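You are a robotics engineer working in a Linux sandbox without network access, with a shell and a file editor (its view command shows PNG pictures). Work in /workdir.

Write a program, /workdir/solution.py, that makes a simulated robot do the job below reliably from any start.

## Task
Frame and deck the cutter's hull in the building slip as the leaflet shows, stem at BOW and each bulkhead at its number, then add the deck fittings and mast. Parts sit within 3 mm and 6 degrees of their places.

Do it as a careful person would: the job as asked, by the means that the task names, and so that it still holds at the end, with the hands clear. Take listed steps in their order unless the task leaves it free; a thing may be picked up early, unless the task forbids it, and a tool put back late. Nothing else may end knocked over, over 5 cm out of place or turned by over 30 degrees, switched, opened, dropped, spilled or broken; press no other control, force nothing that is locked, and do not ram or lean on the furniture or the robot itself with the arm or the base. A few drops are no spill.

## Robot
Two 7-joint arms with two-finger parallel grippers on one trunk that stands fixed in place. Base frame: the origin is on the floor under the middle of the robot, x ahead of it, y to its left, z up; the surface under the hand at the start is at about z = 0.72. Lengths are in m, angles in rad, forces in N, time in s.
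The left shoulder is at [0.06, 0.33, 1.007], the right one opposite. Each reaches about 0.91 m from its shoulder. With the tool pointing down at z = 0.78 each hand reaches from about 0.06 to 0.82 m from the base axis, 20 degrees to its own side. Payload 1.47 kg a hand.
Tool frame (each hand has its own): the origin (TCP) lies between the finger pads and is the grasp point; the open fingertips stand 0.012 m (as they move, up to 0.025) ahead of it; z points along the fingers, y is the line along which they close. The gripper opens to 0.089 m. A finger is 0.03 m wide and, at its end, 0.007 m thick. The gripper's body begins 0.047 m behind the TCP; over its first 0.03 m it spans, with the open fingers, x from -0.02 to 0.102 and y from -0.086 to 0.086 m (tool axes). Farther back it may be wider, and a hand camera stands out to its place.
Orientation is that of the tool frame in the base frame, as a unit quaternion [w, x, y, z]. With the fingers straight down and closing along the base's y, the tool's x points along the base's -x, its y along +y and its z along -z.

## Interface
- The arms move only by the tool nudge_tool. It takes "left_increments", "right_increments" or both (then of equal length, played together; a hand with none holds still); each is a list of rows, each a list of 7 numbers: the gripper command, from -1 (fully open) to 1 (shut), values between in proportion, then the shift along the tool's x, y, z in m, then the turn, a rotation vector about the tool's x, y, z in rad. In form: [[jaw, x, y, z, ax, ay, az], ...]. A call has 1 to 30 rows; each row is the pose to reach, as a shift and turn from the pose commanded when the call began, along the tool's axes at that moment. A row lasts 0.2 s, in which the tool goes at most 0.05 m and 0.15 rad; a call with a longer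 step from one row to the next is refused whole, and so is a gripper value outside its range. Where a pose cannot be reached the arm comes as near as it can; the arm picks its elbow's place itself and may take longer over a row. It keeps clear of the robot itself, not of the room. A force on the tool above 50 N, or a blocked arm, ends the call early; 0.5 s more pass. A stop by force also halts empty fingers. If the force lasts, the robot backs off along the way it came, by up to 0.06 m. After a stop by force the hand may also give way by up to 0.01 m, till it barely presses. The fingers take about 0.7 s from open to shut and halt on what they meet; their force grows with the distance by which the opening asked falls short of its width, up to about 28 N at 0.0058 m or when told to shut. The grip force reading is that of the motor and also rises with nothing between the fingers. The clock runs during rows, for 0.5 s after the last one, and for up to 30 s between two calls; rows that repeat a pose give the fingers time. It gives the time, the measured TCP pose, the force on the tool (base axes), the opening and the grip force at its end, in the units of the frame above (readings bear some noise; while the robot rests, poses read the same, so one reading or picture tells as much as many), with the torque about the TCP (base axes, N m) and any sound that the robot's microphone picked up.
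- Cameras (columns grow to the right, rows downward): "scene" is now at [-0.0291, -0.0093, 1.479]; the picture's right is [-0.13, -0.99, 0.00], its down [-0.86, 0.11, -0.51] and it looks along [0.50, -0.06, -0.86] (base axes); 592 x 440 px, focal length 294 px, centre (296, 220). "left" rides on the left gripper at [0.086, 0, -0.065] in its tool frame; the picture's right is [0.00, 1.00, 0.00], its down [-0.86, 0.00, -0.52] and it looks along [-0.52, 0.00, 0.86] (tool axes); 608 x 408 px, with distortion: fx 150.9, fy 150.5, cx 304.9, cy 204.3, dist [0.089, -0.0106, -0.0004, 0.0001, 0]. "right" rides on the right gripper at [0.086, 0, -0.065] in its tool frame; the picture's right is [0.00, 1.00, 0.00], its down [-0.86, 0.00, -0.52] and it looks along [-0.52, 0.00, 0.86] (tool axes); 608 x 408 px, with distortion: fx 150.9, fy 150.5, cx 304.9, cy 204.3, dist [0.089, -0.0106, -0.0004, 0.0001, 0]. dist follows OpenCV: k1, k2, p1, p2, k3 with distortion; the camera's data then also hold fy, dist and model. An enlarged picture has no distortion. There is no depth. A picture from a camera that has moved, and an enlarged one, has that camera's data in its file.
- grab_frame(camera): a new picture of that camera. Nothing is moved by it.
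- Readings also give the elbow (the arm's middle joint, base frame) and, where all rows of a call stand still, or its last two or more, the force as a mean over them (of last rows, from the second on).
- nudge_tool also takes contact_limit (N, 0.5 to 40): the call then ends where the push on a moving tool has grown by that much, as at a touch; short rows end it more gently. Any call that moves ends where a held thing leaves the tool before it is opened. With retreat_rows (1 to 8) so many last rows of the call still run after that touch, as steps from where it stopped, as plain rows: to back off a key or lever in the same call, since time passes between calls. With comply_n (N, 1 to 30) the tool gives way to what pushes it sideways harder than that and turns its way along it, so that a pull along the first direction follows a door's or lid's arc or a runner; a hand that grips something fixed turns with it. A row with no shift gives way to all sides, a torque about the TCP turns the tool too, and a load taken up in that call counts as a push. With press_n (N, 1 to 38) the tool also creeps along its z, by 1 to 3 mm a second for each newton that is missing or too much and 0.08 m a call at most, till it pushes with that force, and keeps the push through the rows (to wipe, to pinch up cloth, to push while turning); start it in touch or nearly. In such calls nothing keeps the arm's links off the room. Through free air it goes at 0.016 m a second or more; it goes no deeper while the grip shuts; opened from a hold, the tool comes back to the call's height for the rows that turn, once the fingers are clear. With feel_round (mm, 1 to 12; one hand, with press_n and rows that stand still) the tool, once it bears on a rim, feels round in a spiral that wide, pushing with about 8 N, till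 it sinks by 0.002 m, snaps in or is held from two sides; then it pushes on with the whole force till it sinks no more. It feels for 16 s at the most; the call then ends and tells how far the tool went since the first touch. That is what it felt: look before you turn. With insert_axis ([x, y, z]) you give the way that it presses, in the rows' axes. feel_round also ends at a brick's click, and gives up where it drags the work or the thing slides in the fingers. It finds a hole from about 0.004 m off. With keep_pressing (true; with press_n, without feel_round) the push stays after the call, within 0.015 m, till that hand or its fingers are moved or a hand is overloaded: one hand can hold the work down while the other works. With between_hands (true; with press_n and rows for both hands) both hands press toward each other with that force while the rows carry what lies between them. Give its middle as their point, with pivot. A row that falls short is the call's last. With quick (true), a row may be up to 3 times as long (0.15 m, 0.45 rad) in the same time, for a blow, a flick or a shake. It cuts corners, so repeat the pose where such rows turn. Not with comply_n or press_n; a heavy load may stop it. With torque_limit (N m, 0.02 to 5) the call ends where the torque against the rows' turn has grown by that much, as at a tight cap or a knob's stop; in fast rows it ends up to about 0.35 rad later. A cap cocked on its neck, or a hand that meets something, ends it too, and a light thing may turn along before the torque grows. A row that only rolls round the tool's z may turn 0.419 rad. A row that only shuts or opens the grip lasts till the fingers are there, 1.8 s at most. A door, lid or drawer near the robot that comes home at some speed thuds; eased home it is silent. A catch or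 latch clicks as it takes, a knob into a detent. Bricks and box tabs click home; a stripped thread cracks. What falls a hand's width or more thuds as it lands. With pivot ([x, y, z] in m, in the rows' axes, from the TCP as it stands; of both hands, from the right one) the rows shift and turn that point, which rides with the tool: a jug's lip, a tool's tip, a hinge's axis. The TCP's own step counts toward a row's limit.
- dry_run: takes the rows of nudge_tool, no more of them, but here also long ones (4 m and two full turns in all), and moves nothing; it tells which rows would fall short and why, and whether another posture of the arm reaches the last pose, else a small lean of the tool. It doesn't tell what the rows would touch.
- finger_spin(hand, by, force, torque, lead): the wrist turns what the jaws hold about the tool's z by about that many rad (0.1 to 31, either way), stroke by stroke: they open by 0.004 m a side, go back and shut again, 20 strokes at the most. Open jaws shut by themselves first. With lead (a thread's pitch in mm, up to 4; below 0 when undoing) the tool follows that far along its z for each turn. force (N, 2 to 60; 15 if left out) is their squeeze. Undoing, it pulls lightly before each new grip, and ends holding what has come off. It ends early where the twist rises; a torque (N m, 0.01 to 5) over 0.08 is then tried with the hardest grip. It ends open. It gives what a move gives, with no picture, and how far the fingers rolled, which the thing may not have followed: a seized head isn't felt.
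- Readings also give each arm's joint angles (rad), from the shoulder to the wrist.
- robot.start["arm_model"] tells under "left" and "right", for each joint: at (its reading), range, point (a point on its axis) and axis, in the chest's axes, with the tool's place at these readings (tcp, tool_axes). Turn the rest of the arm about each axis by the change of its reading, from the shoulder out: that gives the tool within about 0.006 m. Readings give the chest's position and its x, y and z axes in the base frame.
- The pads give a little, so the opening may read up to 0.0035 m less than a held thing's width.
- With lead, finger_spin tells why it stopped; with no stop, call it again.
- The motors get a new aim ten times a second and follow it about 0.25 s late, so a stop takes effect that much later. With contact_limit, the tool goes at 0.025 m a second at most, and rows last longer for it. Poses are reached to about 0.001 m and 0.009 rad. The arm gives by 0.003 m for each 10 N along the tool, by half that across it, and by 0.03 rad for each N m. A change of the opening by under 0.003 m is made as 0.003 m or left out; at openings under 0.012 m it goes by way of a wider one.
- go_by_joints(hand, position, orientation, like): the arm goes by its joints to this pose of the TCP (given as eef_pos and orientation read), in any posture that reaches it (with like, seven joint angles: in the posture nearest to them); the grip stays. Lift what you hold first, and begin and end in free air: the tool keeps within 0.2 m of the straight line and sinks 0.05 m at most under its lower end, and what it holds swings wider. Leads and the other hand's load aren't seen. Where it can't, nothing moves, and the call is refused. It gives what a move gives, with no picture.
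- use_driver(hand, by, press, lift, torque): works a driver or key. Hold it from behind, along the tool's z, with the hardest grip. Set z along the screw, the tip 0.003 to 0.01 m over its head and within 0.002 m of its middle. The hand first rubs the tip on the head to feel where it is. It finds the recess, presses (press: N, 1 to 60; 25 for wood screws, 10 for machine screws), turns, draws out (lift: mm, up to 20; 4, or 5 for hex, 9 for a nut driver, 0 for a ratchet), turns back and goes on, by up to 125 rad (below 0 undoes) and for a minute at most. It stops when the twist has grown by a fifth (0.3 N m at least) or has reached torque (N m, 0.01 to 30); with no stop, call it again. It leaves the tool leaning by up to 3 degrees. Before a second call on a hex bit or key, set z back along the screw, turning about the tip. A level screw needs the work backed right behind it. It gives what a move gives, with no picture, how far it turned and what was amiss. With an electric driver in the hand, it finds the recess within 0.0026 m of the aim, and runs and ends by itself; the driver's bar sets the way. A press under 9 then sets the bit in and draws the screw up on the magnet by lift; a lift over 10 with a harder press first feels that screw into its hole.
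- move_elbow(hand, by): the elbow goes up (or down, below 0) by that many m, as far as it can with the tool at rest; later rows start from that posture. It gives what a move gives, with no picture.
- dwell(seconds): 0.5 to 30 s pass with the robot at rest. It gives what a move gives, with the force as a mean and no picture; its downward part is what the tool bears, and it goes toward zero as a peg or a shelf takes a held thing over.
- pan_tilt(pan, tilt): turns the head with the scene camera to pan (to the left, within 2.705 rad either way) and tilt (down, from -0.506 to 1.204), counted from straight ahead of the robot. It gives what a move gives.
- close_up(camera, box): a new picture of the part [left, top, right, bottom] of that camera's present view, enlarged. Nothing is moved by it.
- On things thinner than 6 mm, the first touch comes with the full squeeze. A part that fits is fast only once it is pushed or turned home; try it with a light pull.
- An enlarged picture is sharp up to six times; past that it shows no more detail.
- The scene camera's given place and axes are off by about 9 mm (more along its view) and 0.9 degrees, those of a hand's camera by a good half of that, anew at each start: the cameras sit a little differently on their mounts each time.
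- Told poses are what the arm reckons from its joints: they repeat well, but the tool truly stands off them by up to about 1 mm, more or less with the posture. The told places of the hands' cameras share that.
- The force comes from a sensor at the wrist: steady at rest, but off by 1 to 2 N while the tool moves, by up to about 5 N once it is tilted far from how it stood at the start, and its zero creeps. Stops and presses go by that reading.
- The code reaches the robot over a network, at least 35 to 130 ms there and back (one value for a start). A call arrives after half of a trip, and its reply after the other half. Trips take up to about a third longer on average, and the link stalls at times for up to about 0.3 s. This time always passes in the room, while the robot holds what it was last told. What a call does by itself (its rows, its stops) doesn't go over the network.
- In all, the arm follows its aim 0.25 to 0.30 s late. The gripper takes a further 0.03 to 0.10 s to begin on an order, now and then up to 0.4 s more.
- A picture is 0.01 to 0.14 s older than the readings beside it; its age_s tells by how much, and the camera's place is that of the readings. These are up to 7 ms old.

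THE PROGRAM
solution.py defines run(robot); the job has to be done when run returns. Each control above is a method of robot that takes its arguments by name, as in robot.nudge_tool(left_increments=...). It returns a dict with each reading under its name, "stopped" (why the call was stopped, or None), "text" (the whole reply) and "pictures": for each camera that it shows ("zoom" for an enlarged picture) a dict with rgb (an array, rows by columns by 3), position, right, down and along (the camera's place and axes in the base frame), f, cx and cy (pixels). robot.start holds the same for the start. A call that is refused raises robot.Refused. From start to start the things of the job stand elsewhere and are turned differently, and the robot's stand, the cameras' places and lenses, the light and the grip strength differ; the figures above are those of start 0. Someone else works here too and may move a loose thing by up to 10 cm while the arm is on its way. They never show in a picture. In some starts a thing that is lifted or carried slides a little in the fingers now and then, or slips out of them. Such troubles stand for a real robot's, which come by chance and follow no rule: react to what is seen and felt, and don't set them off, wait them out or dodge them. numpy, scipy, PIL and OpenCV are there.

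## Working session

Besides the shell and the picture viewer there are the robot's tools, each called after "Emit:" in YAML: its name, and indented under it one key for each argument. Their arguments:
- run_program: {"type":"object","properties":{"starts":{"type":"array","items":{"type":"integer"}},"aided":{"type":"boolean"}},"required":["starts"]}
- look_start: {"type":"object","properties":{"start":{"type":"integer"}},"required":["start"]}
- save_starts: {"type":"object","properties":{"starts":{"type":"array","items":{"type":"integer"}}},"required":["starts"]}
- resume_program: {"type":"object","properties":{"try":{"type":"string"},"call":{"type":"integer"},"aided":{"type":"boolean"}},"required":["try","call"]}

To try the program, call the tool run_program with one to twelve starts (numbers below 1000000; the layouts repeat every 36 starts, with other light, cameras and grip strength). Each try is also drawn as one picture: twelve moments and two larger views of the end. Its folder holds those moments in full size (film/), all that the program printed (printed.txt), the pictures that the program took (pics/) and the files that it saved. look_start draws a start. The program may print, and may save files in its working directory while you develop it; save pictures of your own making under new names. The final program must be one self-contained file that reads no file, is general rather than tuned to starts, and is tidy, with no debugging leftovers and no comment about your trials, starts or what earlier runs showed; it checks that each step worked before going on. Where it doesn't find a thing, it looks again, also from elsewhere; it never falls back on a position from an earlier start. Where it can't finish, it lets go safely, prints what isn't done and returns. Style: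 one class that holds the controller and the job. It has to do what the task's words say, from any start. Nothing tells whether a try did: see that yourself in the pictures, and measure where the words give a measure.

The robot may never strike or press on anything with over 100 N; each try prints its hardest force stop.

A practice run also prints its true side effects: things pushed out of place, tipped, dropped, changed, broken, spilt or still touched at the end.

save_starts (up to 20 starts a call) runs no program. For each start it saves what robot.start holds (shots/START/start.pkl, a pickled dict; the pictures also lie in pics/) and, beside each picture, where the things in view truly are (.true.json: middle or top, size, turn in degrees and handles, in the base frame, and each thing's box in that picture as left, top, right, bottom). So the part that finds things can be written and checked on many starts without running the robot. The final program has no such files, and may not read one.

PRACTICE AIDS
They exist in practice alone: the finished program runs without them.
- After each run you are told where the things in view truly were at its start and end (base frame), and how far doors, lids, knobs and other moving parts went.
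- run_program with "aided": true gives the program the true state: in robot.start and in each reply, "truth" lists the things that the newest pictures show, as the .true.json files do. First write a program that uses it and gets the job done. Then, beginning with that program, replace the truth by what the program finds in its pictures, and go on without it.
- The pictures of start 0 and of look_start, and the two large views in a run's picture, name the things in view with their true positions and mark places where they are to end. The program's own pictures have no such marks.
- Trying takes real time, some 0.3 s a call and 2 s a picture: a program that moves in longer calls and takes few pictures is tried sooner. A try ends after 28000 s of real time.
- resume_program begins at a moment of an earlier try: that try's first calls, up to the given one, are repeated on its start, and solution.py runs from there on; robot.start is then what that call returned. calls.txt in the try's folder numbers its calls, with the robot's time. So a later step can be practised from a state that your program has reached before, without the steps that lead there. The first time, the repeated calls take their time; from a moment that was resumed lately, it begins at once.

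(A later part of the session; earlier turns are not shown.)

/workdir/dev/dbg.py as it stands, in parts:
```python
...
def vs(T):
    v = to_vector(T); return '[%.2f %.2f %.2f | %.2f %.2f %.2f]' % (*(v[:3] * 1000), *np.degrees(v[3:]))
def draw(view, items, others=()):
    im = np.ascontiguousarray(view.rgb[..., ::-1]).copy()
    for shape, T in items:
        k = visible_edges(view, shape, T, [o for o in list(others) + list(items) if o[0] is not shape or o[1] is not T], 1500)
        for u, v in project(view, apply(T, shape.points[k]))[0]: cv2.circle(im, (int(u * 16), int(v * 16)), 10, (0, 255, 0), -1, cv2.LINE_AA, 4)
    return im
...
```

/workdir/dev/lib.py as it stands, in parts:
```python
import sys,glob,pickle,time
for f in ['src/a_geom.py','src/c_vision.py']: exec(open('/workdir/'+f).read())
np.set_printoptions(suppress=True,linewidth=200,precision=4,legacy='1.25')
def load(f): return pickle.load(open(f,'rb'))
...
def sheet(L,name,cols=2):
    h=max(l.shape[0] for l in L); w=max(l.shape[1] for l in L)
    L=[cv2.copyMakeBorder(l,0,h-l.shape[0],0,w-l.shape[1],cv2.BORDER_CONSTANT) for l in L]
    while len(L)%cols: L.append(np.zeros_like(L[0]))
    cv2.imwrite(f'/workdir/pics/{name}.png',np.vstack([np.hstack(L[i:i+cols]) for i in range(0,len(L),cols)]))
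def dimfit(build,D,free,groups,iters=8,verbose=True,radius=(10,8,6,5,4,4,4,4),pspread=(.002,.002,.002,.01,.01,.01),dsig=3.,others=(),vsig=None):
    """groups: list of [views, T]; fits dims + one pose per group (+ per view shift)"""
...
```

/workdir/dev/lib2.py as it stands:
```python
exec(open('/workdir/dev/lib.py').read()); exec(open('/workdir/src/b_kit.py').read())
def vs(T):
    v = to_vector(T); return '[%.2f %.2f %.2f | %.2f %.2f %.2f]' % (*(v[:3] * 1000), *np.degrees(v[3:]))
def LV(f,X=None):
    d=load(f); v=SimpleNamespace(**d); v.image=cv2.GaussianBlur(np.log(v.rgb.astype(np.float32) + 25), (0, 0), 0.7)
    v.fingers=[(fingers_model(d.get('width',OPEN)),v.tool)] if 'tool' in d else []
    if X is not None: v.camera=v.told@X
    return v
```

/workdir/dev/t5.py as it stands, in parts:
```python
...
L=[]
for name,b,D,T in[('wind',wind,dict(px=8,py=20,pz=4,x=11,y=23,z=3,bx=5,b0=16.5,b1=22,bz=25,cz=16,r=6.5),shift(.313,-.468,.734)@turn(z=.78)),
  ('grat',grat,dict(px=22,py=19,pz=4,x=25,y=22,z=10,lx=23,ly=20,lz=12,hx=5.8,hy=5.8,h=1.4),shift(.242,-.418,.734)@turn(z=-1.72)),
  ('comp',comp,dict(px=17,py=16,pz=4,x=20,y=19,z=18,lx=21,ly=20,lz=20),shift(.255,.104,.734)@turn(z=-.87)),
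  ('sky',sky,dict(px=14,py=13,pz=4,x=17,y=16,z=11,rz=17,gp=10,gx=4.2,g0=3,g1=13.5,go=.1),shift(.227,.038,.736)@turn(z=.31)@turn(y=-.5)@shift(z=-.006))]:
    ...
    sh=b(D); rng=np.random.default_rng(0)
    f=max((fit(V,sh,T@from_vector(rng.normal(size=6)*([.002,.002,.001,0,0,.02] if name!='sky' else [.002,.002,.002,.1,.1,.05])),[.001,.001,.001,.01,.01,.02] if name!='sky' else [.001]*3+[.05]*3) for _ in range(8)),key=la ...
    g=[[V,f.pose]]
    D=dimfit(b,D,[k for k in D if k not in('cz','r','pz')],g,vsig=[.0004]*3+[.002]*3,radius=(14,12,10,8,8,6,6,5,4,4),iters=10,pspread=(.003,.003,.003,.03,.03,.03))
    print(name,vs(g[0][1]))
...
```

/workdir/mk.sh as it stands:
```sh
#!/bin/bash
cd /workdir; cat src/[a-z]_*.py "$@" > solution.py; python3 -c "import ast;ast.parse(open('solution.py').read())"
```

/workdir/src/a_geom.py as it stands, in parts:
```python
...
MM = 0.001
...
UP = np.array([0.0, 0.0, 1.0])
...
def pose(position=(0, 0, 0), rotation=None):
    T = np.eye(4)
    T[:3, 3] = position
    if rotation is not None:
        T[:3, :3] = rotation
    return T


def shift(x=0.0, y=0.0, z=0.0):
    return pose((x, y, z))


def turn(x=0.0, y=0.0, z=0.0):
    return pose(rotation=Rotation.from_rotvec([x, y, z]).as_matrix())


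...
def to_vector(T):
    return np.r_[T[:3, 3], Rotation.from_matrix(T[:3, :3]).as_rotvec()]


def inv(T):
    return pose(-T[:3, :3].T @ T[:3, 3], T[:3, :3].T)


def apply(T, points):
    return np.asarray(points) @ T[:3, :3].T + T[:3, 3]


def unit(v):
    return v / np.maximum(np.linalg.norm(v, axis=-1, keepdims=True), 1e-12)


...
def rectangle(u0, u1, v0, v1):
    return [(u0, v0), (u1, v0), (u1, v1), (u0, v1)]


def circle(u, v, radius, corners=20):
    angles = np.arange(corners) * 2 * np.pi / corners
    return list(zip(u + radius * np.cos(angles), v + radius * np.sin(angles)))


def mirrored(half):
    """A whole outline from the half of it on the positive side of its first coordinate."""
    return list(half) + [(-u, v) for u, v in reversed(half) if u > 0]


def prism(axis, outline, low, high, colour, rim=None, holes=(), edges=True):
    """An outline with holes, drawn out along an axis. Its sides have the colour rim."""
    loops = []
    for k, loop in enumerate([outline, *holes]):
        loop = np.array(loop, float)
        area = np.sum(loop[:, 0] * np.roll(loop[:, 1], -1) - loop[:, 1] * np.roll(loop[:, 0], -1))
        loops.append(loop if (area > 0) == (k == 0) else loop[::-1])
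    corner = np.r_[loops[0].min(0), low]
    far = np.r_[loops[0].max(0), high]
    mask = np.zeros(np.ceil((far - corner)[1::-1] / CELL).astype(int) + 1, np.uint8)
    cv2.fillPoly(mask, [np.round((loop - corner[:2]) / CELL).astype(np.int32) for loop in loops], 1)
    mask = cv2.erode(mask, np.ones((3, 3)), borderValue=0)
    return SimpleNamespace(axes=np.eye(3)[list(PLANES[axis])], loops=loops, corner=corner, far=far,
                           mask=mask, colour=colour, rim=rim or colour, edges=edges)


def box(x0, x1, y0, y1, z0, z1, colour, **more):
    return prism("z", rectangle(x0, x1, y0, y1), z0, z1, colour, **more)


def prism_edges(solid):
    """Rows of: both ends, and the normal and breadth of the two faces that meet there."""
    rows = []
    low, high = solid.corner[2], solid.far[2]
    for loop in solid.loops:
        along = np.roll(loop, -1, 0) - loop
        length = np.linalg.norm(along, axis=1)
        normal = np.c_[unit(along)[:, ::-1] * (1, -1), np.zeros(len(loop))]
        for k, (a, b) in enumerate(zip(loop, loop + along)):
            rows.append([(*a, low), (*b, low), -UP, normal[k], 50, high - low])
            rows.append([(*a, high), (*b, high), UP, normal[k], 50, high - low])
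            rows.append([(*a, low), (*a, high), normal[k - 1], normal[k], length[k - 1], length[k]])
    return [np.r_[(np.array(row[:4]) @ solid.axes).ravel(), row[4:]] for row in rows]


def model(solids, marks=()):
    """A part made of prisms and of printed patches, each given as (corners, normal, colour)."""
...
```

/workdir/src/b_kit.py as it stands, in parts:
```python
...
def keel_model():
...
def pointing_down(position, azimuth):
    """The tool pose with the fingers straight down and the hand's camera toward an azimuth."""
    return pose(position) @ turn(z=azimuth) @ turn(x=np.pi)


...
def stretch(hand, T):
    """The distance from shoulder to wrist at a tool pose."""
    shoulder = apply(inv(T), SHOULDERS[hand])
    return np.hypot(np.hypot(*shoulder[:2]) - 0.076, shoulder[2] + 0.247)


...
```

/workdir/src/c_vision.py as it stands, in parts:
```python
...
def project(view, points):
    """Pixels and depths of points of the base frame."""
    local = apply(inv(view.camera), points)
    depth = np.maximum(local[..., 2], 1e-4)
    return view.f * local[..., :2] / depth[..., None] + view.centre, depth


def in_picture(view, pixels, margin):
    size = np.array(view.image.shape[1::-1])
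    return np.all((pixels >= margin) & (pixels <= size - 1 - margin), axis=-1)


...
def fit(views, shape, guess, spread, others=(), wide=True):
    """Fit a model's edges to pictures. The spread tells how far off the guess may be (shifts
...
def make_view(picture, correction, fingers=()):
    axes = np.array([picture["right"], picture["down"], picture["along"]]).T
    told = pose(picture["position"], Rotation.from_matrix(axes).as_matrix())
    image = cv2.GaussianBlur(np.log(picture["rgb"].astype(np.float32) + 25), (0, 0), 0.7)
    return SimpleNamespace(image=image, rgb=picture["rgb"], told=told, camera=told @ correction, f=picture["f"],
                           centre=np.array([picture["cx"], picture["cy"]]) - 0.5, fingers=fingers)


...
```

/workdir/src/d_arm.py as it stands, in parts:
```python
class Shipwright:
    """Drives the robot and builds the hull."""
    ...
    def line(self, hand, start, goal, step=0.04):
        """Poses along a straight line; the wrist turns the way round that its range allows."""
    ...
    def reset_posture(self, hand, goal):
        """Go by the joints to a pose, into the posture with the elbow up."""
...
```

View /workdir/pics/a.png

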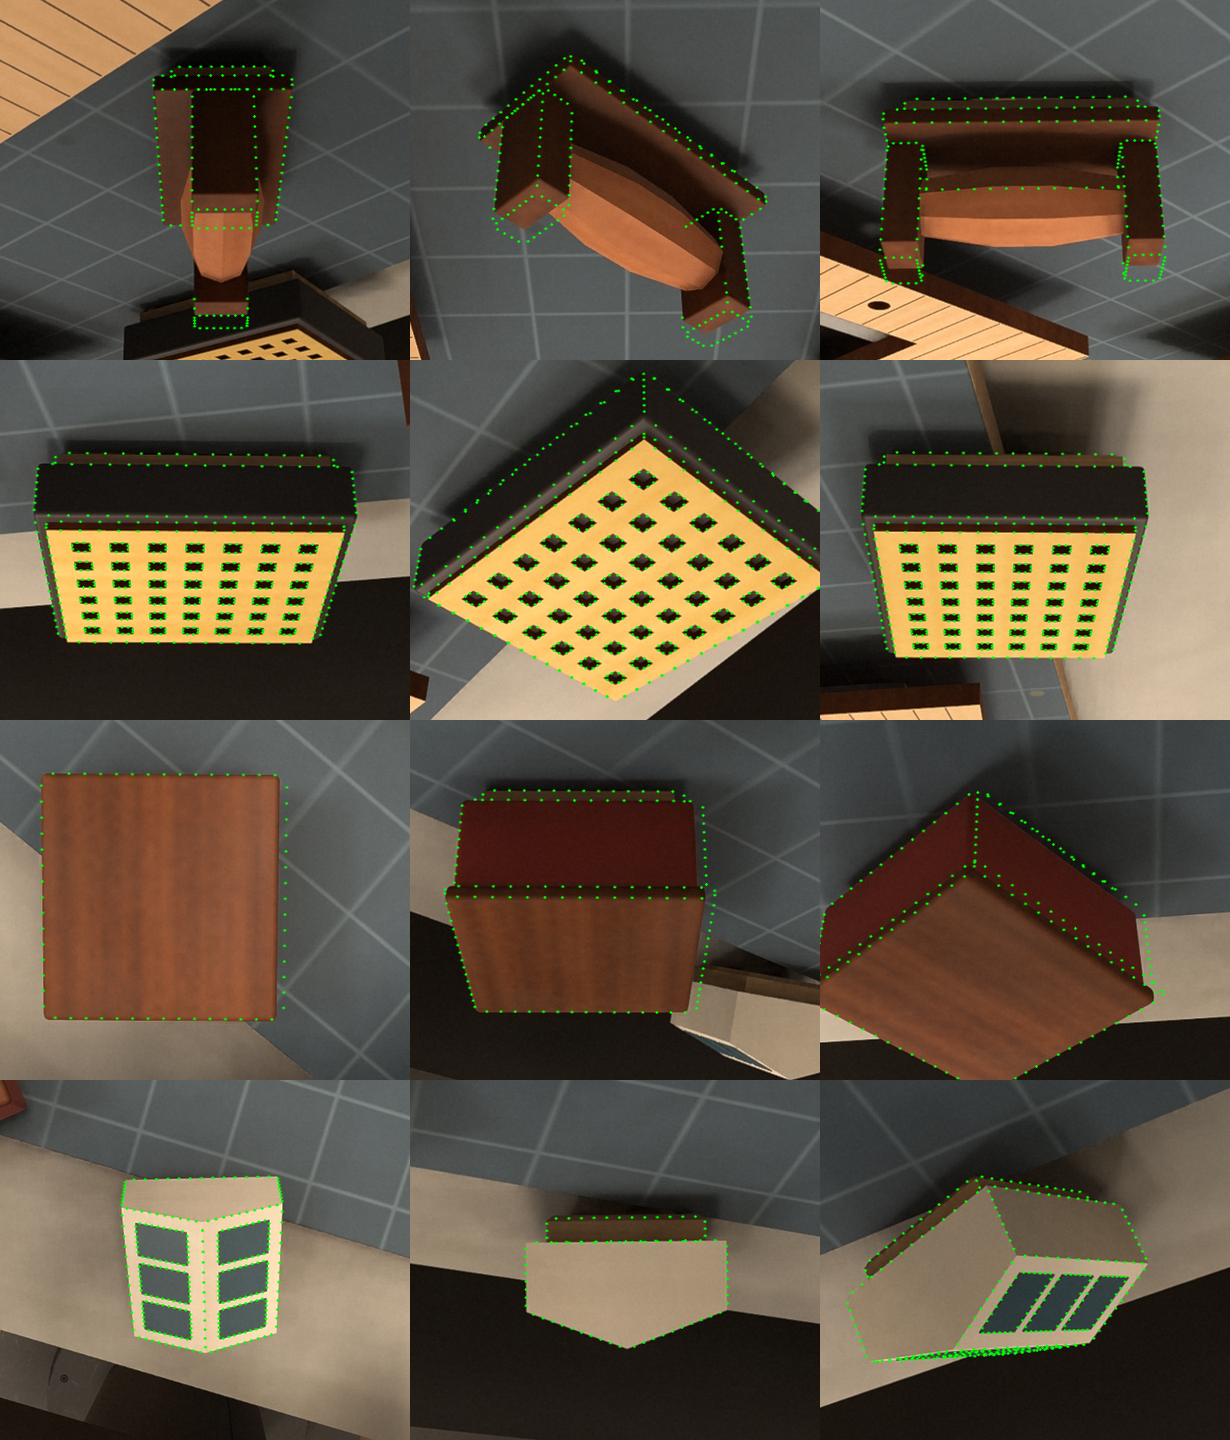

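```bash
cd /workdir; python3 - <<'E'
s=open('dev/t5.py').read()
s=s.replace("b0=16.5,b1=22,bz=25,cz=16,r=6.5),shift(.313,-.468,.734)@turn(z=.78)","b0=17,b1=23,bz=22,cz=13,r=6.5),shift(.3104,-.4709,.7337)@turn(z=.796)").replace("z=18,lx=21,ly=20,lz=20),shift(.255,.104,.734)@turn(z=-.87)","z=16,lx=21,ly=20,lz=18),shift(.2512,.1095,.7337)@turn(z=.69)").replace("  ('grat',grat","  #('grat',grat").replace("\n  ('sky'","]:#").replace("[.002,.002,.001,0,0,.02]","[.0005,.0005,.0005,0,0,.005]").replace("(14,12,10,8,8,6,6,5,4,4)","(7,7,6,6,5,5,4,4,4,4)")
s+='''
def aft(D):
    d=SimpleNamespace(**D)
    half=[(d.w0,d.x0),(d.w9,-144),(d.w8,-106),(d.w7,-68),(d.w1,d.x1)]
    out=[(x,y) for y,x in mirrored(half)]
    return model([prism('z',out,-5,0,'a',holes=[circle(d.p0,0,d.pr,16),circle(d.p1,0,d.pr,16),rectangle(d.a0,d.a1,-d.ay,d.ay),rectangle(d.b0,d.b1,-d.by,d.by)])])
def fore(D):
    d=SimpleNamespace(**D)
    half=[(d.w0,d.x0),(d.w5,8),(d.w4,46),(d.w3,84),(d.w2,122),(d.w1,160),(d.wa,d.xa),(d.wb,d.x1)]
    out=[(x,y) for y,x in mirrored(half)]
    return model([prism('z',out,-5,0,'a',holes=[circle(-19,0,d.pr,16),circle(d.p1,0,d.pr,16),circle(d.m,0,d.mr,24),rectangle(d.a0,d.a1,-d.ay,d.ay),rectangle(d.b0,d.b1,-d.by,d.by)])])
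def V5(n): p=load(f'runs/005_start0/{n}.pkl'); return make_view(p,p['X'])
D=dict(w0=33,x0=-172,w9=38,w8=44,w7=48,w1=53,x1=-30,p0=-157,p1=-43,pr=2.3,a0=-133,a1=-104.6,ay=13.2,b0=-87.8,b1=-53.6,by=16.2)
V=[V5('aft0'),V5('aft1')]+[LV(f'runs/009_start0/wind{i}.pkl') for i in (0,3,4,5)]; T=shift(.307,-.303,.746)@turn(z=-np.pi/2)@shift(.1006)
g=[[V,fit(V[:2],aft(D),T,[.001]*3+[.005]*3).pose]]
D=dimfit(aft,D,[k for k in D if k!='p1'],g,vsig=[.0004]*3+[.002]*3,radius=(10,10,8,8,6,6,5,4,4,4),iters=10); print(vs(inv(T)@g[0][1]))
L=L[:3]+L[3:6]; L+=[cv2.resize(draw(v,[(aft(D),g[0][1])]),None,fx=.67,fy=.67) for v in V[:3]]
D=dict(w0=53,x0=-30,w5=57,w4=55,w3=50,w2=42,w1=31,wa=19,xa=180,wb=6,x1=194,p1=180,pr=2.3,m=65,mr=5.5,a0=-8,a1=36.3,ay=19.2,b0=124,b1=140.3,by=20.2)
V=[V5('fore0'),V5('fore1'),V5('mast0')]+[LV(f'runs/009_start0/wind{i}.pkl') for i in (1,2)]+[LV(f'runs/009_start0/mast{i}.pkl') for i in (0,1)]; T=shift(.462,-.462,.746)@shift(-.082)
g=[[V,fit(V[:2],fore(D),T,[.001]*3+[.005]*3).pose]]
D=dimfit(fore,D,[k for k in D if k!='m'],g,vsig=[.0004]*3+[.002]*3,radius=(10,10,8,8,6,6,5,4,4,4),iters=10); print(vs(inv(T)@g[0][1]))
L+=[cv2.resize(draw(v,[(fore(D),g[0][1])]),None,fx=.67,fy=.67) for v in V[:3]]
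L+=[cv2.resize(draw(v,[]),None,fx=.67,fy=.67) for v in V[-2:]]
sheet(L,'a',3)
'''
open('dev/t6.py','w').write(s)
E
python3 dev/t6.py
```

```text
px=8.08(0.08) py=19.89(0.10) x=10.98(0.04) y=22.88(0.05) z=2.70(0.05) bx=4.90(0.03) b0=17.03(0.04) b1=22.83(0.05) bz=21.64(0.07)
share 0.87 rms 0.52
wind [310.44 -470.88 733.67 | -0.07 -0.05 45.65]
px=16.99(0.14) py=14.16(0.11) x=19.78(0.05) y=18.71(0.05) z=17.19(0.07) lx=20.85(0.04) ly=19.86(0.04) lz=19.19(0.06)
share 0.87 rms 0.54
comp [250.18 110.26 732.28 | -0.19 0.12 39.42]
w0=33.03(0.21) x0=-171.87(0.47) w9=37.82(0.21) w8=43.85(0.19) w7=48.31(0.20) w1=52.88(0.25) x1=-29.38(0.13) p0=-156.83(0.41) pr=2.23(0.05) a0=-132.88(0.31) a1=-104.63(0.23) ay=13.15(0.09) b0=-88.04(0.18) b1=-53.71(0.12) by=16.17(0.09)
share 0.95 rms 0.23
[0.34 0.33 -0.10 | 0.06 0.13 0.08]
w0=52.94(0.41) x0=-29.71(0.12) w5=57.06(0.21) w4=55.07(0.20) w3=50.04(0.22) w2=42.22(0.20) w1=31.22(0.27) wa=19.26(0.71) xa=180.09(0.99) wb=6.04(0.31) x1=194.30(0.58) p1=180.16(0.55) pr=2.26(0.06) mr=5.40(0.23) a0=-7.51(1.98) a1=36.25(0.33) ay=19.62(2.27) b0=123.92(0.50) b1=140.13(0.46) by=20.18(0.17)
share 0.98 rms 0.24
[-0.17 0.03 -0.50 | 0.06 0.03 0.00]
```

View /workdir/pics/a.png

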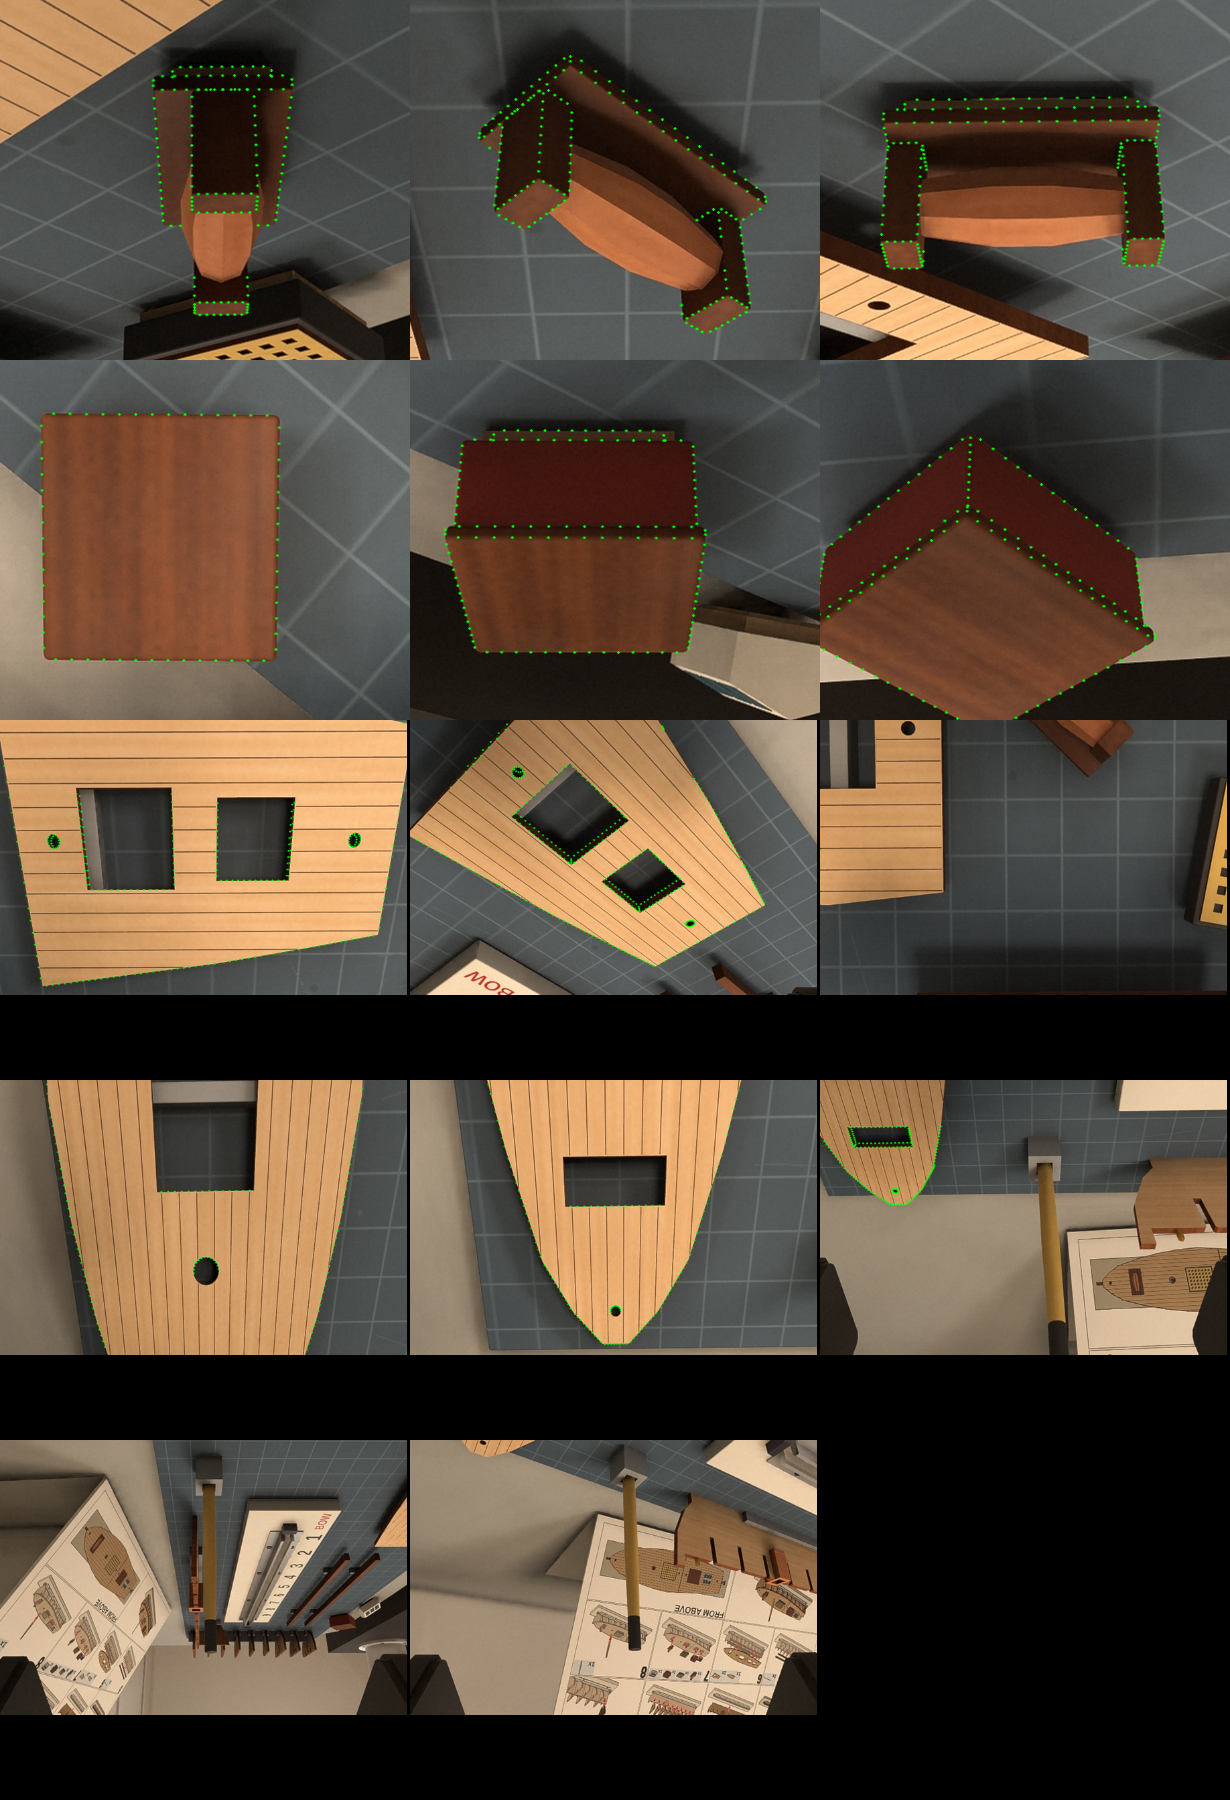

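```bash
cd /workdir; python3 - <<'E'
s=open('src/a_geom.py').read()
s=s.replace('''def prism(axis, outline, low, high, colour, rim=None, holes=(), edges=True):
    """An outline with holes, drawn out along an axis. Its sides have the colour rim."""''','''def prism(axis, outline, low, high, colour, rim=None, holes=(), edges=True, flare=1.0):
    """An outline with holes, drawn out along an axis and wider by flare at the low end.
    Its sides have the colour rim."""''')
s=s.replace("rim=rim or colour, edges=edges)","rim=rim or colour, edges=edges, flare=flare)")
s=s.replace('''            rows.append([(*a, low), (*b, low), -UP, normal[k], 50, high - low])''','''            rows.append([(*a * solid.flare, low), (*b * solid.flare, low), -UP, normal[k], 50, high - low])''')
s=s.replace('''            rows.append([(*a, low), (*a, high), normal''','''            rows.append([(*a * solid.flare, low), (*a, high), normal''')
open('src/a_geom.py','w').write(s)
E
cat > dev/t7.py <<'E'
exec(open('/workdir/dev/lib2.py').read())
def V5(n): p=load(f'runs/005_start0/{n}.pkl'); return make_view(p,p['X'])
V=[V5('mast0'),V5('mast1')]+[LV(f'runs/009_start0/mast{i}.pkl') for i in (0,1)]
def tri(obs):
    A=0;b=0
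    for v,u,r in obs:
        d=unit(v.camera[:3,:3]@np.r_[(np.array([u,r])-v.centre)/v.f,1]); P=np.eye(3)-np.outer(d,d); A=A+P; b=b+P@v.camera[:3,3]
    return np.linalg.solve(A,b)
top=tri([(V[2],212/.67,214/.67),(V[3],225/.67,208/.67)]); band=tri([(V[0],353,362),(V[1],352,376),(V[3],223/.67,178/.67)]); low=tri([(V[0],335,132),(V[1],335,148),(V[3],220/.67,42/.67)]); print(top,band,low)
def mast(D):
    d=SimpleNamespace(**D)
    return model([prism('z',circle(0,0,d.r1),0,d.b,'a',flare=d.r0/d.r1),prism('z',circle(0,0,d.r2),d.b,d.t,'a',flare=d.r3/d.r2)])
T=shift(*(low[:2]),.729); z=unit(top-low); T=pose(low)@turn(*np.cross(UP,z))@shift(z=.729-low[2])
D=dict(r0=5,r1=4,b=(band[2]-.729)*1000,t=(top[2]-.729)*1000,r2=4,r3=4.2)
hold=[(model([box(-10,10,-10,10,-1,low[2]*1000-729,'a')]),T)]
g=[[V,fit(V,mast(D),T,[.001,.001,.001,.01,.01,.001],hold).pose]]
D=dimfit(mast,D,list(D),g,vsig=[.0004]*3+[.002]*3,radius=(8,8,6,6,5,4,4,4),others=hold,pspread=(.002,.002,.0001,.02,.02,.001)); print(vs(g[0][1]))
sheet([draw(v,[(mast(D),g[0][1])],hold)[:,200:450] for v in V],'a',4)
E
python3 dev/t7.py
```

```text
[ 0.5333 -0.353   0.8878] [ 0.5355 -0.3518  0.8661] [ 0.5337 -0.3519  0.7541]
r0=5.37(0.15) r1=4.28(0.09) b=136.22(0.40) t=157.55(0.40) r2=4.02(0.19) r3=4.14(0.12)
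share 0.9 rms 0.51
[534.69 -351.98 730.35 | -0.08 0.14 0.00]
```

View /workdir/pics/a.png

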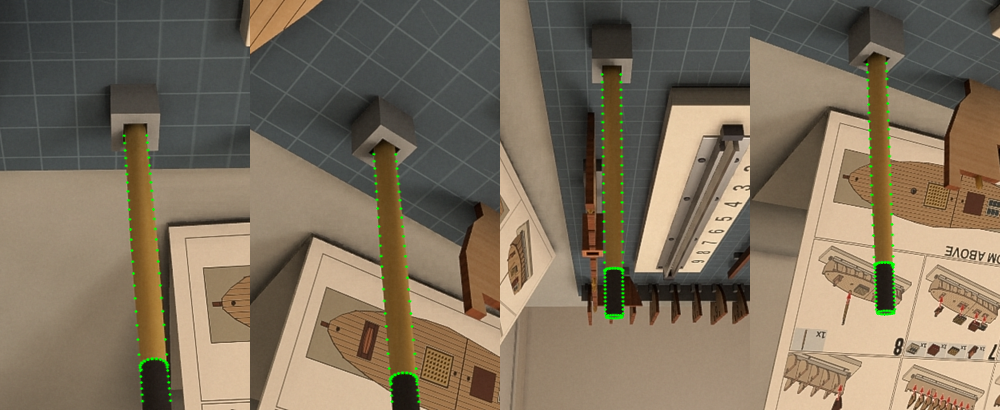

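```bash
cd /workdir; cat > dev/t8.py <<'E'
exec(open('/workdir/dev/lib2.py').read())
def V5(n): p=load(f'runs/005_start0/{n}.pkl'); return make_view(p,p['X'])
V=[V5(n) for n in 'keel0 keel1 keel2 keel3 keeltop0 keeltop1 keeltop2 keeltop3'.split()]
def keel(D):
    k=keel_model().solids[:2]; d=SimpleNamespace(**D)
    return model(k+[prism('z',circle(D[f'p{i}'],0,d.r,16),70,d.h,'a') for i in range(4)])
D=dict(p0=-158,p1=-43.5,p2=-19,p3=180,r=2,h=76)
K=shift(.548,-.092,.729)@turn(z=-np.pi/2); g=[[V,K]]
D=dimfit(keel,D,list(D),g,vsig=[.0005]*3+[.003]*3,others=[(model([box(-118,82,-7,7,0,10,'grey')]),K)],radius=(8,8,6,6,5,4,4,4))
L=[]
for i in range(4):
  for v in V:
    p,d=project(v,apply(g[0][1],[D[f'p{i}']*MM,0,.074]))
    if in_picture(v,p,45):
        im=draw(v,[(keel(D),g[0][1])],scale=2); u,r=(p*2).astype(int); L.append(im[r-90:r+90,u-90:u+90])
sheet(L,'a',6)
for s in range(36):
    d=load(f'shots/{s}/start.pkl'); print(s,d['left_eef_pos'],d['right_eef_pos'],d['left_elbow'][2],d['right_elbow'][2],np.round(d['chest position'],3),[round(d['pictures'][h]['f']) for h in('left','right')], d['pictures']['left']['rgb'].shape, np.round(d['pictures']['left']['dist'][:2],3)) if s%3==0 else 0
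E
python3 dev/t8.py
```

```text
p0=-158.08(0.07) p1=-43.79(0.08) p2=-18.91(0.08) p3=180.05(0.08) r=2.03(0.03) h=76.28(0.08)
share 0.9 rms 0.45
0 [0.4745, 0.3395, 0.9732] [0.4465, -0.1198, 1.0102] 1.275 1.3039 [0.    0.    1.007] [151, 151] (408, 608, 3) [ 0.089 -0.011]
3 [0.3958, 0.2395, 1.0793] [0.4457, -0.1227, 0.9935] 1.2371 1.3041 [0.    0.    1.007] [151, 151] (408, 608, 3) [ 0.089 -0.011]
6 [0.4497, 0.1065, 0.9889] [0.4212, -0.1916, 1.0185] 1.3029 1.2791 [ 0.    -0.     1.007] [151, 151] (408, 608, 3) [ 0.089 -0.011]
9 [0.4051, 0.2236, 1.0576] [0.4416, -0.1388, 0.9989] 1.295 1.3021 [ 0.    -0.     1.007] [151, 151] (408, 608, 3) [ 0.089 -0.011]
12 [0.4039, 0.225, 1.044] [0.4389, -0.1474, 1.0662] 1.295 1.2931 [-0.    -0.     1.007] [151, 151] (408, 608, 3) [ 0.089 -0.011]
15 [0.4382, 0.1502, 1.0213] [0.4358, -0.1566, 1.056] 1.304 1.2899 [ 0.    -0.     1.007] [151, 151] (408, 608, 3) [ 0.089 -0.011]
18 [0.5306, 0.1908, 0.9714] [0.4077, -0.2191, 1.063] 1.2631 1.268 [-0.    -0.     1.007] [151, 151] (408, 608, 3) [ 0.089 -0.011]
21 [0.422, 0.2848, 1.0125] [0.4458, -0.123, 0.9942] 1.2959 1.3039 [-0.     0.     1.007] [151, 151] (408, 608, 3) [ 0.089 -0.011]
24 [0.4877, 0.2186, 1.005] [0.5152, -0.322, 0.9875] 1.2799 1.242 [ 0.    -0.     1.007] [151, 151] (408, 608, 3) [ 0.089 -0.011]
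27 [0.4457, 0.1256, 1.0049] [0.4802, -0.2395, 1.0002] 1.304 1.244 [-0.     0.     1.007] [151, 151] (408, 608, 3) [ 0.089 -0.011]
30 [0.37, 0.1278, 1.0771] [0.425, -0.3228, 1.0113] 1.2949 1.2659 [0.    0.    1.007] [151, 151] (408, 608, 3) [ 0.089 -0.011]
33 [0.4335, 0.1615, 1.0702] [0.4264, -0.2442, 1.0499] 1.3039 1.2322 [ 0.    -0.     1.007] [151, 151] (408, 608, 3) [ 0.089 -0.011]
```

View /workdir/pics/a.png

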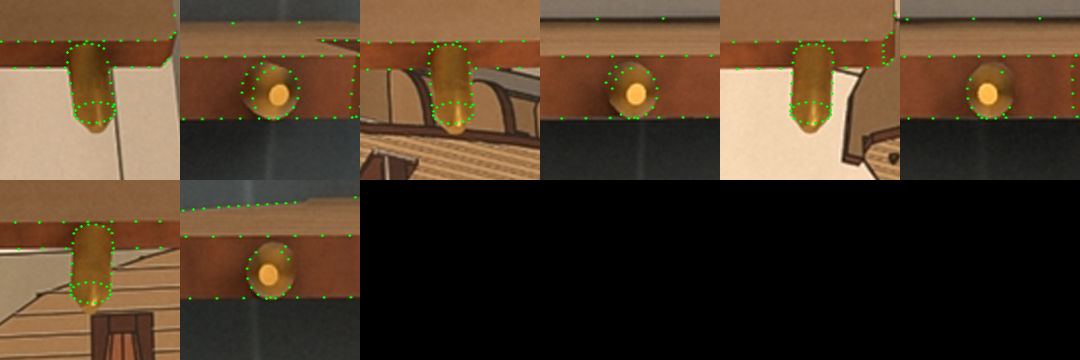

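```bash
cd /workdir; python3 - <<'E'
import pickle,numpy as np
d=pickle.load(open('shots/0/start.pkl','rb'))
m=d['arm_model']['right']
for k,v in m.items():
    if isinstance(v,list) and isinstance(v[0],dict):
        for j in v: print(j)
    else: print(k,v)
E
cat > dev/e5.py <<'E'
def run(robot):
    w=Shipwright(robot); h='right'
    w.reset_posture('left',pointing_down([.36,.42,1.0],0))
    w.reset_posture(h,pointing_down([.42,-.33,.95],0))
    def test(T):
        path=w.line(h,w.aim[h],shift(z=.1)@T,.2)[::2]+[shift(z=.1)@T,T]
        r=robot.dry_run(right_increments=[[-1,*map(float,to_vector(inv(w.aim[h])@P))] for P in path]); return r
    r=test(pointing_down([.24,-.418,.76],0)); print(r)
    for az in(0,-1.57,1.57,2.6):
      for p in[(.28,-.33),(.25,-.33),(.22,-.33),(.19,-.33),(.76,-.33),(.78,-.33),(.80,-.33),(.22,-.2)]:
        T=pointing_down([*p,.76],az); t=time.time(); r=test(T); print(az,p,round(stretch(h,T),3),r['text'][:330].replace('\n',' | '))
E
./mk.sh dev/dbg.py dev/e5.py
```

```text
at [0.7367, -0.12915, -0.22602, 2.05321, -0.03072, 1.21143, -2.61974]
range [[-3.05433, 3.05433], [-2.02458, 2.05949], [-3.05433, 3.05433], [-0.05236, 3.15905], [-3.05433, 3.05433], [-1.65806, 3.10669], [-3.05433, 3.05433]]
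point [[0.06, -0.33, 0.0], [0.06, -0.33, 0.0], [0.0321, -0.3553, 0.2906], [0.0776, -0.33, 0.2971], [0.3802, -0.1582, 0.2502], [0.3802, -0.1582, 0.2502], [0.4463, -0.12, 0.1534]]
axis [[0.0, 0.0, 1.0], [-0.6718, 0.7407, 0.0], [-0.0953, -0.0865, 0.9917], [-0.4901, 0.8712, 0.0288], [0.8118, 0.4682, -0.3489], [-0.4996, 0.8663, 0.0001], [0.0024, 0.0015, -1.0]]
slides [False, False, False, False, False, False, False]
tcp [0.4466, -0.1198, 0.0037]
tool_axes [[-1.0, -0.0014, -0.0024], [-0.0014, 1.0, 0.0015], [0.0024, 0.0015, -1.0]]
```

Emit:
run_program:
  starts: [0]
  aided: true

```text
start 0: the program ran to its end; ended at 9 s after 35 calls; force stops 0; side effects: none; picture: runs/011_start0/film.png
truly, at the start (base frame, m): false keel middle [0.548, -0.105, 0.77], turned -90.0 degrees; bulkhead middle [0.388, 0.245, 0.756], turned 0.0 degrees; bulkhead middle [0.524, 0.245, 0.756], turned 0.0 degrees; bulkhead middle [0.286, 0.245, 0.756], turned 0.0 degrees; bulkhead middle [0.456, 0.245, 0.756], turned 0.0 degrees; bulkhead middle [0.558, 0.245, 0.756], turned 0.0 degrees; bulkhead middle [0.354, 0.245, 0.756], turned 0.0 degrees; bulkhead middle [0.49, 0.245, 0.756], turned 0.0 degrees; bulkhead middle [0.32, 0.245, 0.756], turned 0.0 degrees; bulkhead middle [0.422, 0.245, 0.756], turned 0.0 degrees; transom middle [0.515, 0.143, 0.756], turned -90.0 degrees; deck stringer middle [0.358, -0.032, 0.742], turned -90.0 degrees; deck stringer middle [0.32, -0.032, 0.742], turned -90.0 degrees; aft deck middle [0.307, -0.303, 0.743], turned -90.0 degrees; fore deck middle [0.462, -0.462, 0.743], turned 0.0 degrees; skylight middle [0.227, 0.038, 0.736], turned 18.0 degrees
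truly, at the end (base frame, m): false keel middle [0.548, -0.105, 0.77], turned -90.0 degrees; bulkhead middle [0.388, 0.245, 0.756], turned 0.0 degrees; bulkhead middle [0.524, 0.245, 0.756], turned 0.0 degrees; bulkhead middle [0.286, 0.245, 0.756], turned 0.0 degrees; bulkhead middle [0.456, 0.245, 0.756], turned 0.0 degrees; bulkhead middle [0.558, 0.245, 0.756], turned 0.0 degrees; bulkhead middle [0.354, 0.245, 0.756], turned 0.0 degrees; bulkhead middle [0.49, 0.245, 0.756], turned 0.0 degrees; bulkhead middle [0.32, 0.245, 0.756], turned 0.0 degrees; bulkhead middle [0.422, 0.245, 0.756], turned 0.0 degrees; transom middle [0.515, 0.143, 0.756], turned -90.0 degrees; deck stringer middle [0.358, -0.032, 0.742], turned -90.0 degrees; deck stringer middle [0.32, -0.032, 0.742], turned -90.0 degrees; aft deck middle [0.307, -0.303, 0.743], turned -90.0 degrees; fore deck middle [0.462, -0.462, 0.743], turned 0.0 degrees; skylight middle [0.227, 0.038, 0.736], turned 18.0 degrees
 short by 0.047 m and 0.0 rad; another posture of the arm reaches the last pose)
-1.57 (0.19, -0.33) 0.054 right hand would fall short: row 7, 8, 9 (row 7: the arm would meet the robot's body; short by 0.027 m and 0.175 rad; no clear posture reaches the last pose from here)
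-1.57 (0.76, -0.33) 0.624 every row is in reach
-1.57 (0.78, -0.33) 0.644 every row is in reach
-1.57 (0.8, -0.33) 0.664 right hand would fall short: row 7, 8, 9 (row 7: the arm is stretched; short by 0.024 m and 0.087 rad; no clear posture reaches the last pose from here; it does with the tool turned by [0.0, -0.524, 0.0] rad about the base axes)
-1.57 (0.22, -0.2) 0.13 every row is in reach
1.57 (0.28, -0.33) 0.144 every row is in reach
1.57 (0.25, -0.33) 0.114 every row is in reach
1.57 (0.22, -0.33) 0.084 right hand would fall short: row 9 (row 9: joint 2, 4 at its end (1 is at the shoulder); short by 0.047 m and 0.0 rad; another posture of the arm reaches the last pose)
1.57 (0.19, -0.33) 0.054 right hand would fall short: row 7, 8, 9 (row 7: the arm would meet the robot's body; short by 0.028 m and 0.175 rad; no clear posture reaches the last pose from here)
1.57 (0.76, -0.33) 0.624 every row is in reach
1.57 (0.78, -0.33) 0.644 every row is in reach
1.57 (0.8, -0.33) 0.664 right hand would fall short: row 7, 8, 9 (row 7: the arm is stretched; short by 0.024 m and 0.087 rad; no clear posture reaches the last pose from here; it does with the tool turned by [0.367, -0.367, 0.0] rad about the base axes)
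1.57 (0.22, -0.2) 0.13 every row is in reach
2.6 (0.28, -0.33) 0.144 every row is in reach
2.6 (0.25, -0.33) 0.114 every row is in reach
2.6 (0.22, -0.33) 0.084 right hand would fall short: row 13 (row 13: joint 2, 4 at its end (1 is at the shoulder); short by 0.047 m and 0.0 rad; another posture of the arm reaches the last pose)
2.6 (0.19, -0.33) 0.054 right hand would fall short: row 11, 12, 13 (row 11: the arm would meet the robot's body; short by 0.009 m and 0.087 rad; no clear posture reaches the last pose from here; it does with the tool turned by [-0.227, 0.14, 0.0] rad about the base axes)
2.6 (0.76, -0.33) 0.624 every row is in reach
2.6 (0.78, -0.33) 0.644 every row is in reach
2.6 (0.8, -0.33) 0.664 right hand would fall short: row 11, 12, 13 (row 11: the arm is stretched; short by 0.024 m and 0.157 rad; no clear posture reaches the last pose from here; it does with the tool turned by [0.122, -0.506, 0.0] rad about the base axes)
2.6 (0.22, -0.2) 0.13 every row is in reach
```

```bash
cd /workdir; cut -c1-600 runs/011_start0/printed.txt | head -2; tail -n +2 runs/011_start0/printed.txt | cut -c1-290
```

```text
{'stopped': None, 'text': 'every row is in reach', 'every row is in reach': '', 'truth': [{'name': 'false keel', 'centre': [0.548, -0.105, 0.77], 'size': [0.386, 0.018, 0.082], 'yaw': -90.0, 'tilt': 0, 'foot_top_z': [0.729, 0.811]}, {'name': 'bulkhead', 'centre': [0.388, 0.245, 0.756], 'size': [0.005, 0.062, 0.054], 'yaw': 0.0, 'tilt': 0, 'foot_top_z': [0.729, 0.783]}, {'name': 'bulkhead', 'centre': [0.524, 0.245, 0.756], 'size': [0.005, 0.084, 0.054], 'yaw': 0.0, 'tilt': 0, 'foot_top_z': [0.729, 0.783]}, {'name': 'bulkhead', 'centre': [0.286, 0.245, 0.756], 'size': [0.005, 0.1, 0.054], 'yaw':
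0 (0.28, -0.33) 0.144 every row is in reach
0 (0.28, -0.33) 0.144 every row is in reach
0 (0.25, -0.33) 0.114 every row is in reach
0 (0.22, -0.33) 0.084 right hand would fall short: row 3 (row 3: joint 2, 4 at its end (1 is at the shoulder); short by 0.047 m and 0.0 rad; another posture of the arm reaches the last pose)
0 (0.19, -0.33) 0.054 right hand would fall short: row 3 (row 3: joint 2, 4 at its end (1 is at the shoulder); short by 0.09 m and 0.0 rad; another posture of the arm reaches the last pose)
0 (0.76, -0.33) 0.624 every row is in reach
0 (0.78, -0.33) 0.644 every row is in reach
0 (0.8, -0.33) 0.664 right hand would fall short: row 2, 3 (row 2: the arm is stretched; short by 0.025 m and 0.0 rad; no clear posture reaches the last pose from here; it does with the tool turned by [0.367, -0.367, 0.0] rad about the base axes)
0 (0.22, -0.2) 0.13 every row is in reach
-1.57 (0.28, -0.33) 0.144 every row is in reach
-1.57 (0.25, -0.33) 0.114 every row is in reach
-1.57 (0.22, -0.33) 0.084 right hand would fall short: row 9 (row 9: joint 2, 4 at its end (1 is at the shoulder); short by 0.047 m and 0.0 rad; another posture of the arm reaches the last pose)
-1.57 (0.19, -0.33) 0.054 right hand would fall short: row 7, 8, 9 (row 7: the arm would meet the robot's body; short by 0.027 m and 0.175 rad; no clear posture reaches the last pose from here)
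-1.57 (0.76, -0.33) 0.624 every row is in reach
-1.57 (0.78, -0.33) 0.644 every row is in reach
-1.57 (0.8, -0.33) 0.664 right hand would fall short: row 7, 8, 9 (row 7: the arm is stretched; short by 0.024 m and 0.087 rad; no clear posture reaches the last pose from here; it does with the tool turned by [0.0, -0.524, 0.0] rad about the base axes)
-1.57 (0.22, -0.2) 0.13 every row is in reach
1.57 (0.28, -0.33) 0.144 every row is in reach
1.57 (0.25, -0.33) 0.114 every row is in reach
1.57 (0.22, -0.33) 0.084 right hand would fall short: row 9 (row 9: joint 2, 4 at its end (1 is at the shoulder); short by 0.047 m and 0.0 rad; another posture of the arm reaches the last pose)
1.57 (0.19, -0.33) 0.054 right hand would fall short: row 7, 8, 9 (row 7: the arm would meet the robot's body; short by 0.028 m and 0.175 rad; no clear posture reaches the last pose from here)
1.57 (0.76, -0.33) 0.624 every row is in reach
1.57 (0.78, -0.33) 0.644 every row is in reach
1.57 (0.8, -0.33) 0.664 right hand would fall short: row 7, 8, 9 (row 7: the arm is stretched; short by 0.024 m and 0.087 rad; no clear posture reaches the last pose from here; it does with the tool turned by [0.367, -0.367, 0.0] rad about the base axes)
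1.57 (0.22, -0.2) 0.13 every row is in reach
2.6 (0.28, -0.33) 0.144 every row is in reach
2.6 (0.25, -0.33) 0.114 every row is in reach
2.6 (0.22, -0.33) 0.084 right hand would fall short: row 13 (row 13: joint 2, 4 at its end (1 is at the shoulder); short by 0.047 m and 0.0 rad; another posture of the arm reaches the last pose)
2.6 (0.19, -0.33) 0.054 right hand would fall short: row 11, 12, 13 (row 11: the arm would meet the robot's body; short by 0.009 m and 0.087 rad; no clear posture reaches the last pose from here; it does with the tool turned by [-0.227, 0.14, 0.0] rad about the base axes)
2.6 (0.76, -0.33) 0.624 every row is in reach
2.6 (0.78, -0.33) 0.644 every row is in reach
2.6 (0.8, -0.33) 0.664 right hand would fall short: row 11, 12, 13 (row 11: the arm is stretched; short by 0.024 m and 0.157 rad; no clear posture reaches the last pose from here; it does with the tool turned by [0.122, -0.506, 0.0] rad about the base axes)
2.6 (0.22, -0.2) 0.13 every row is in reach
```

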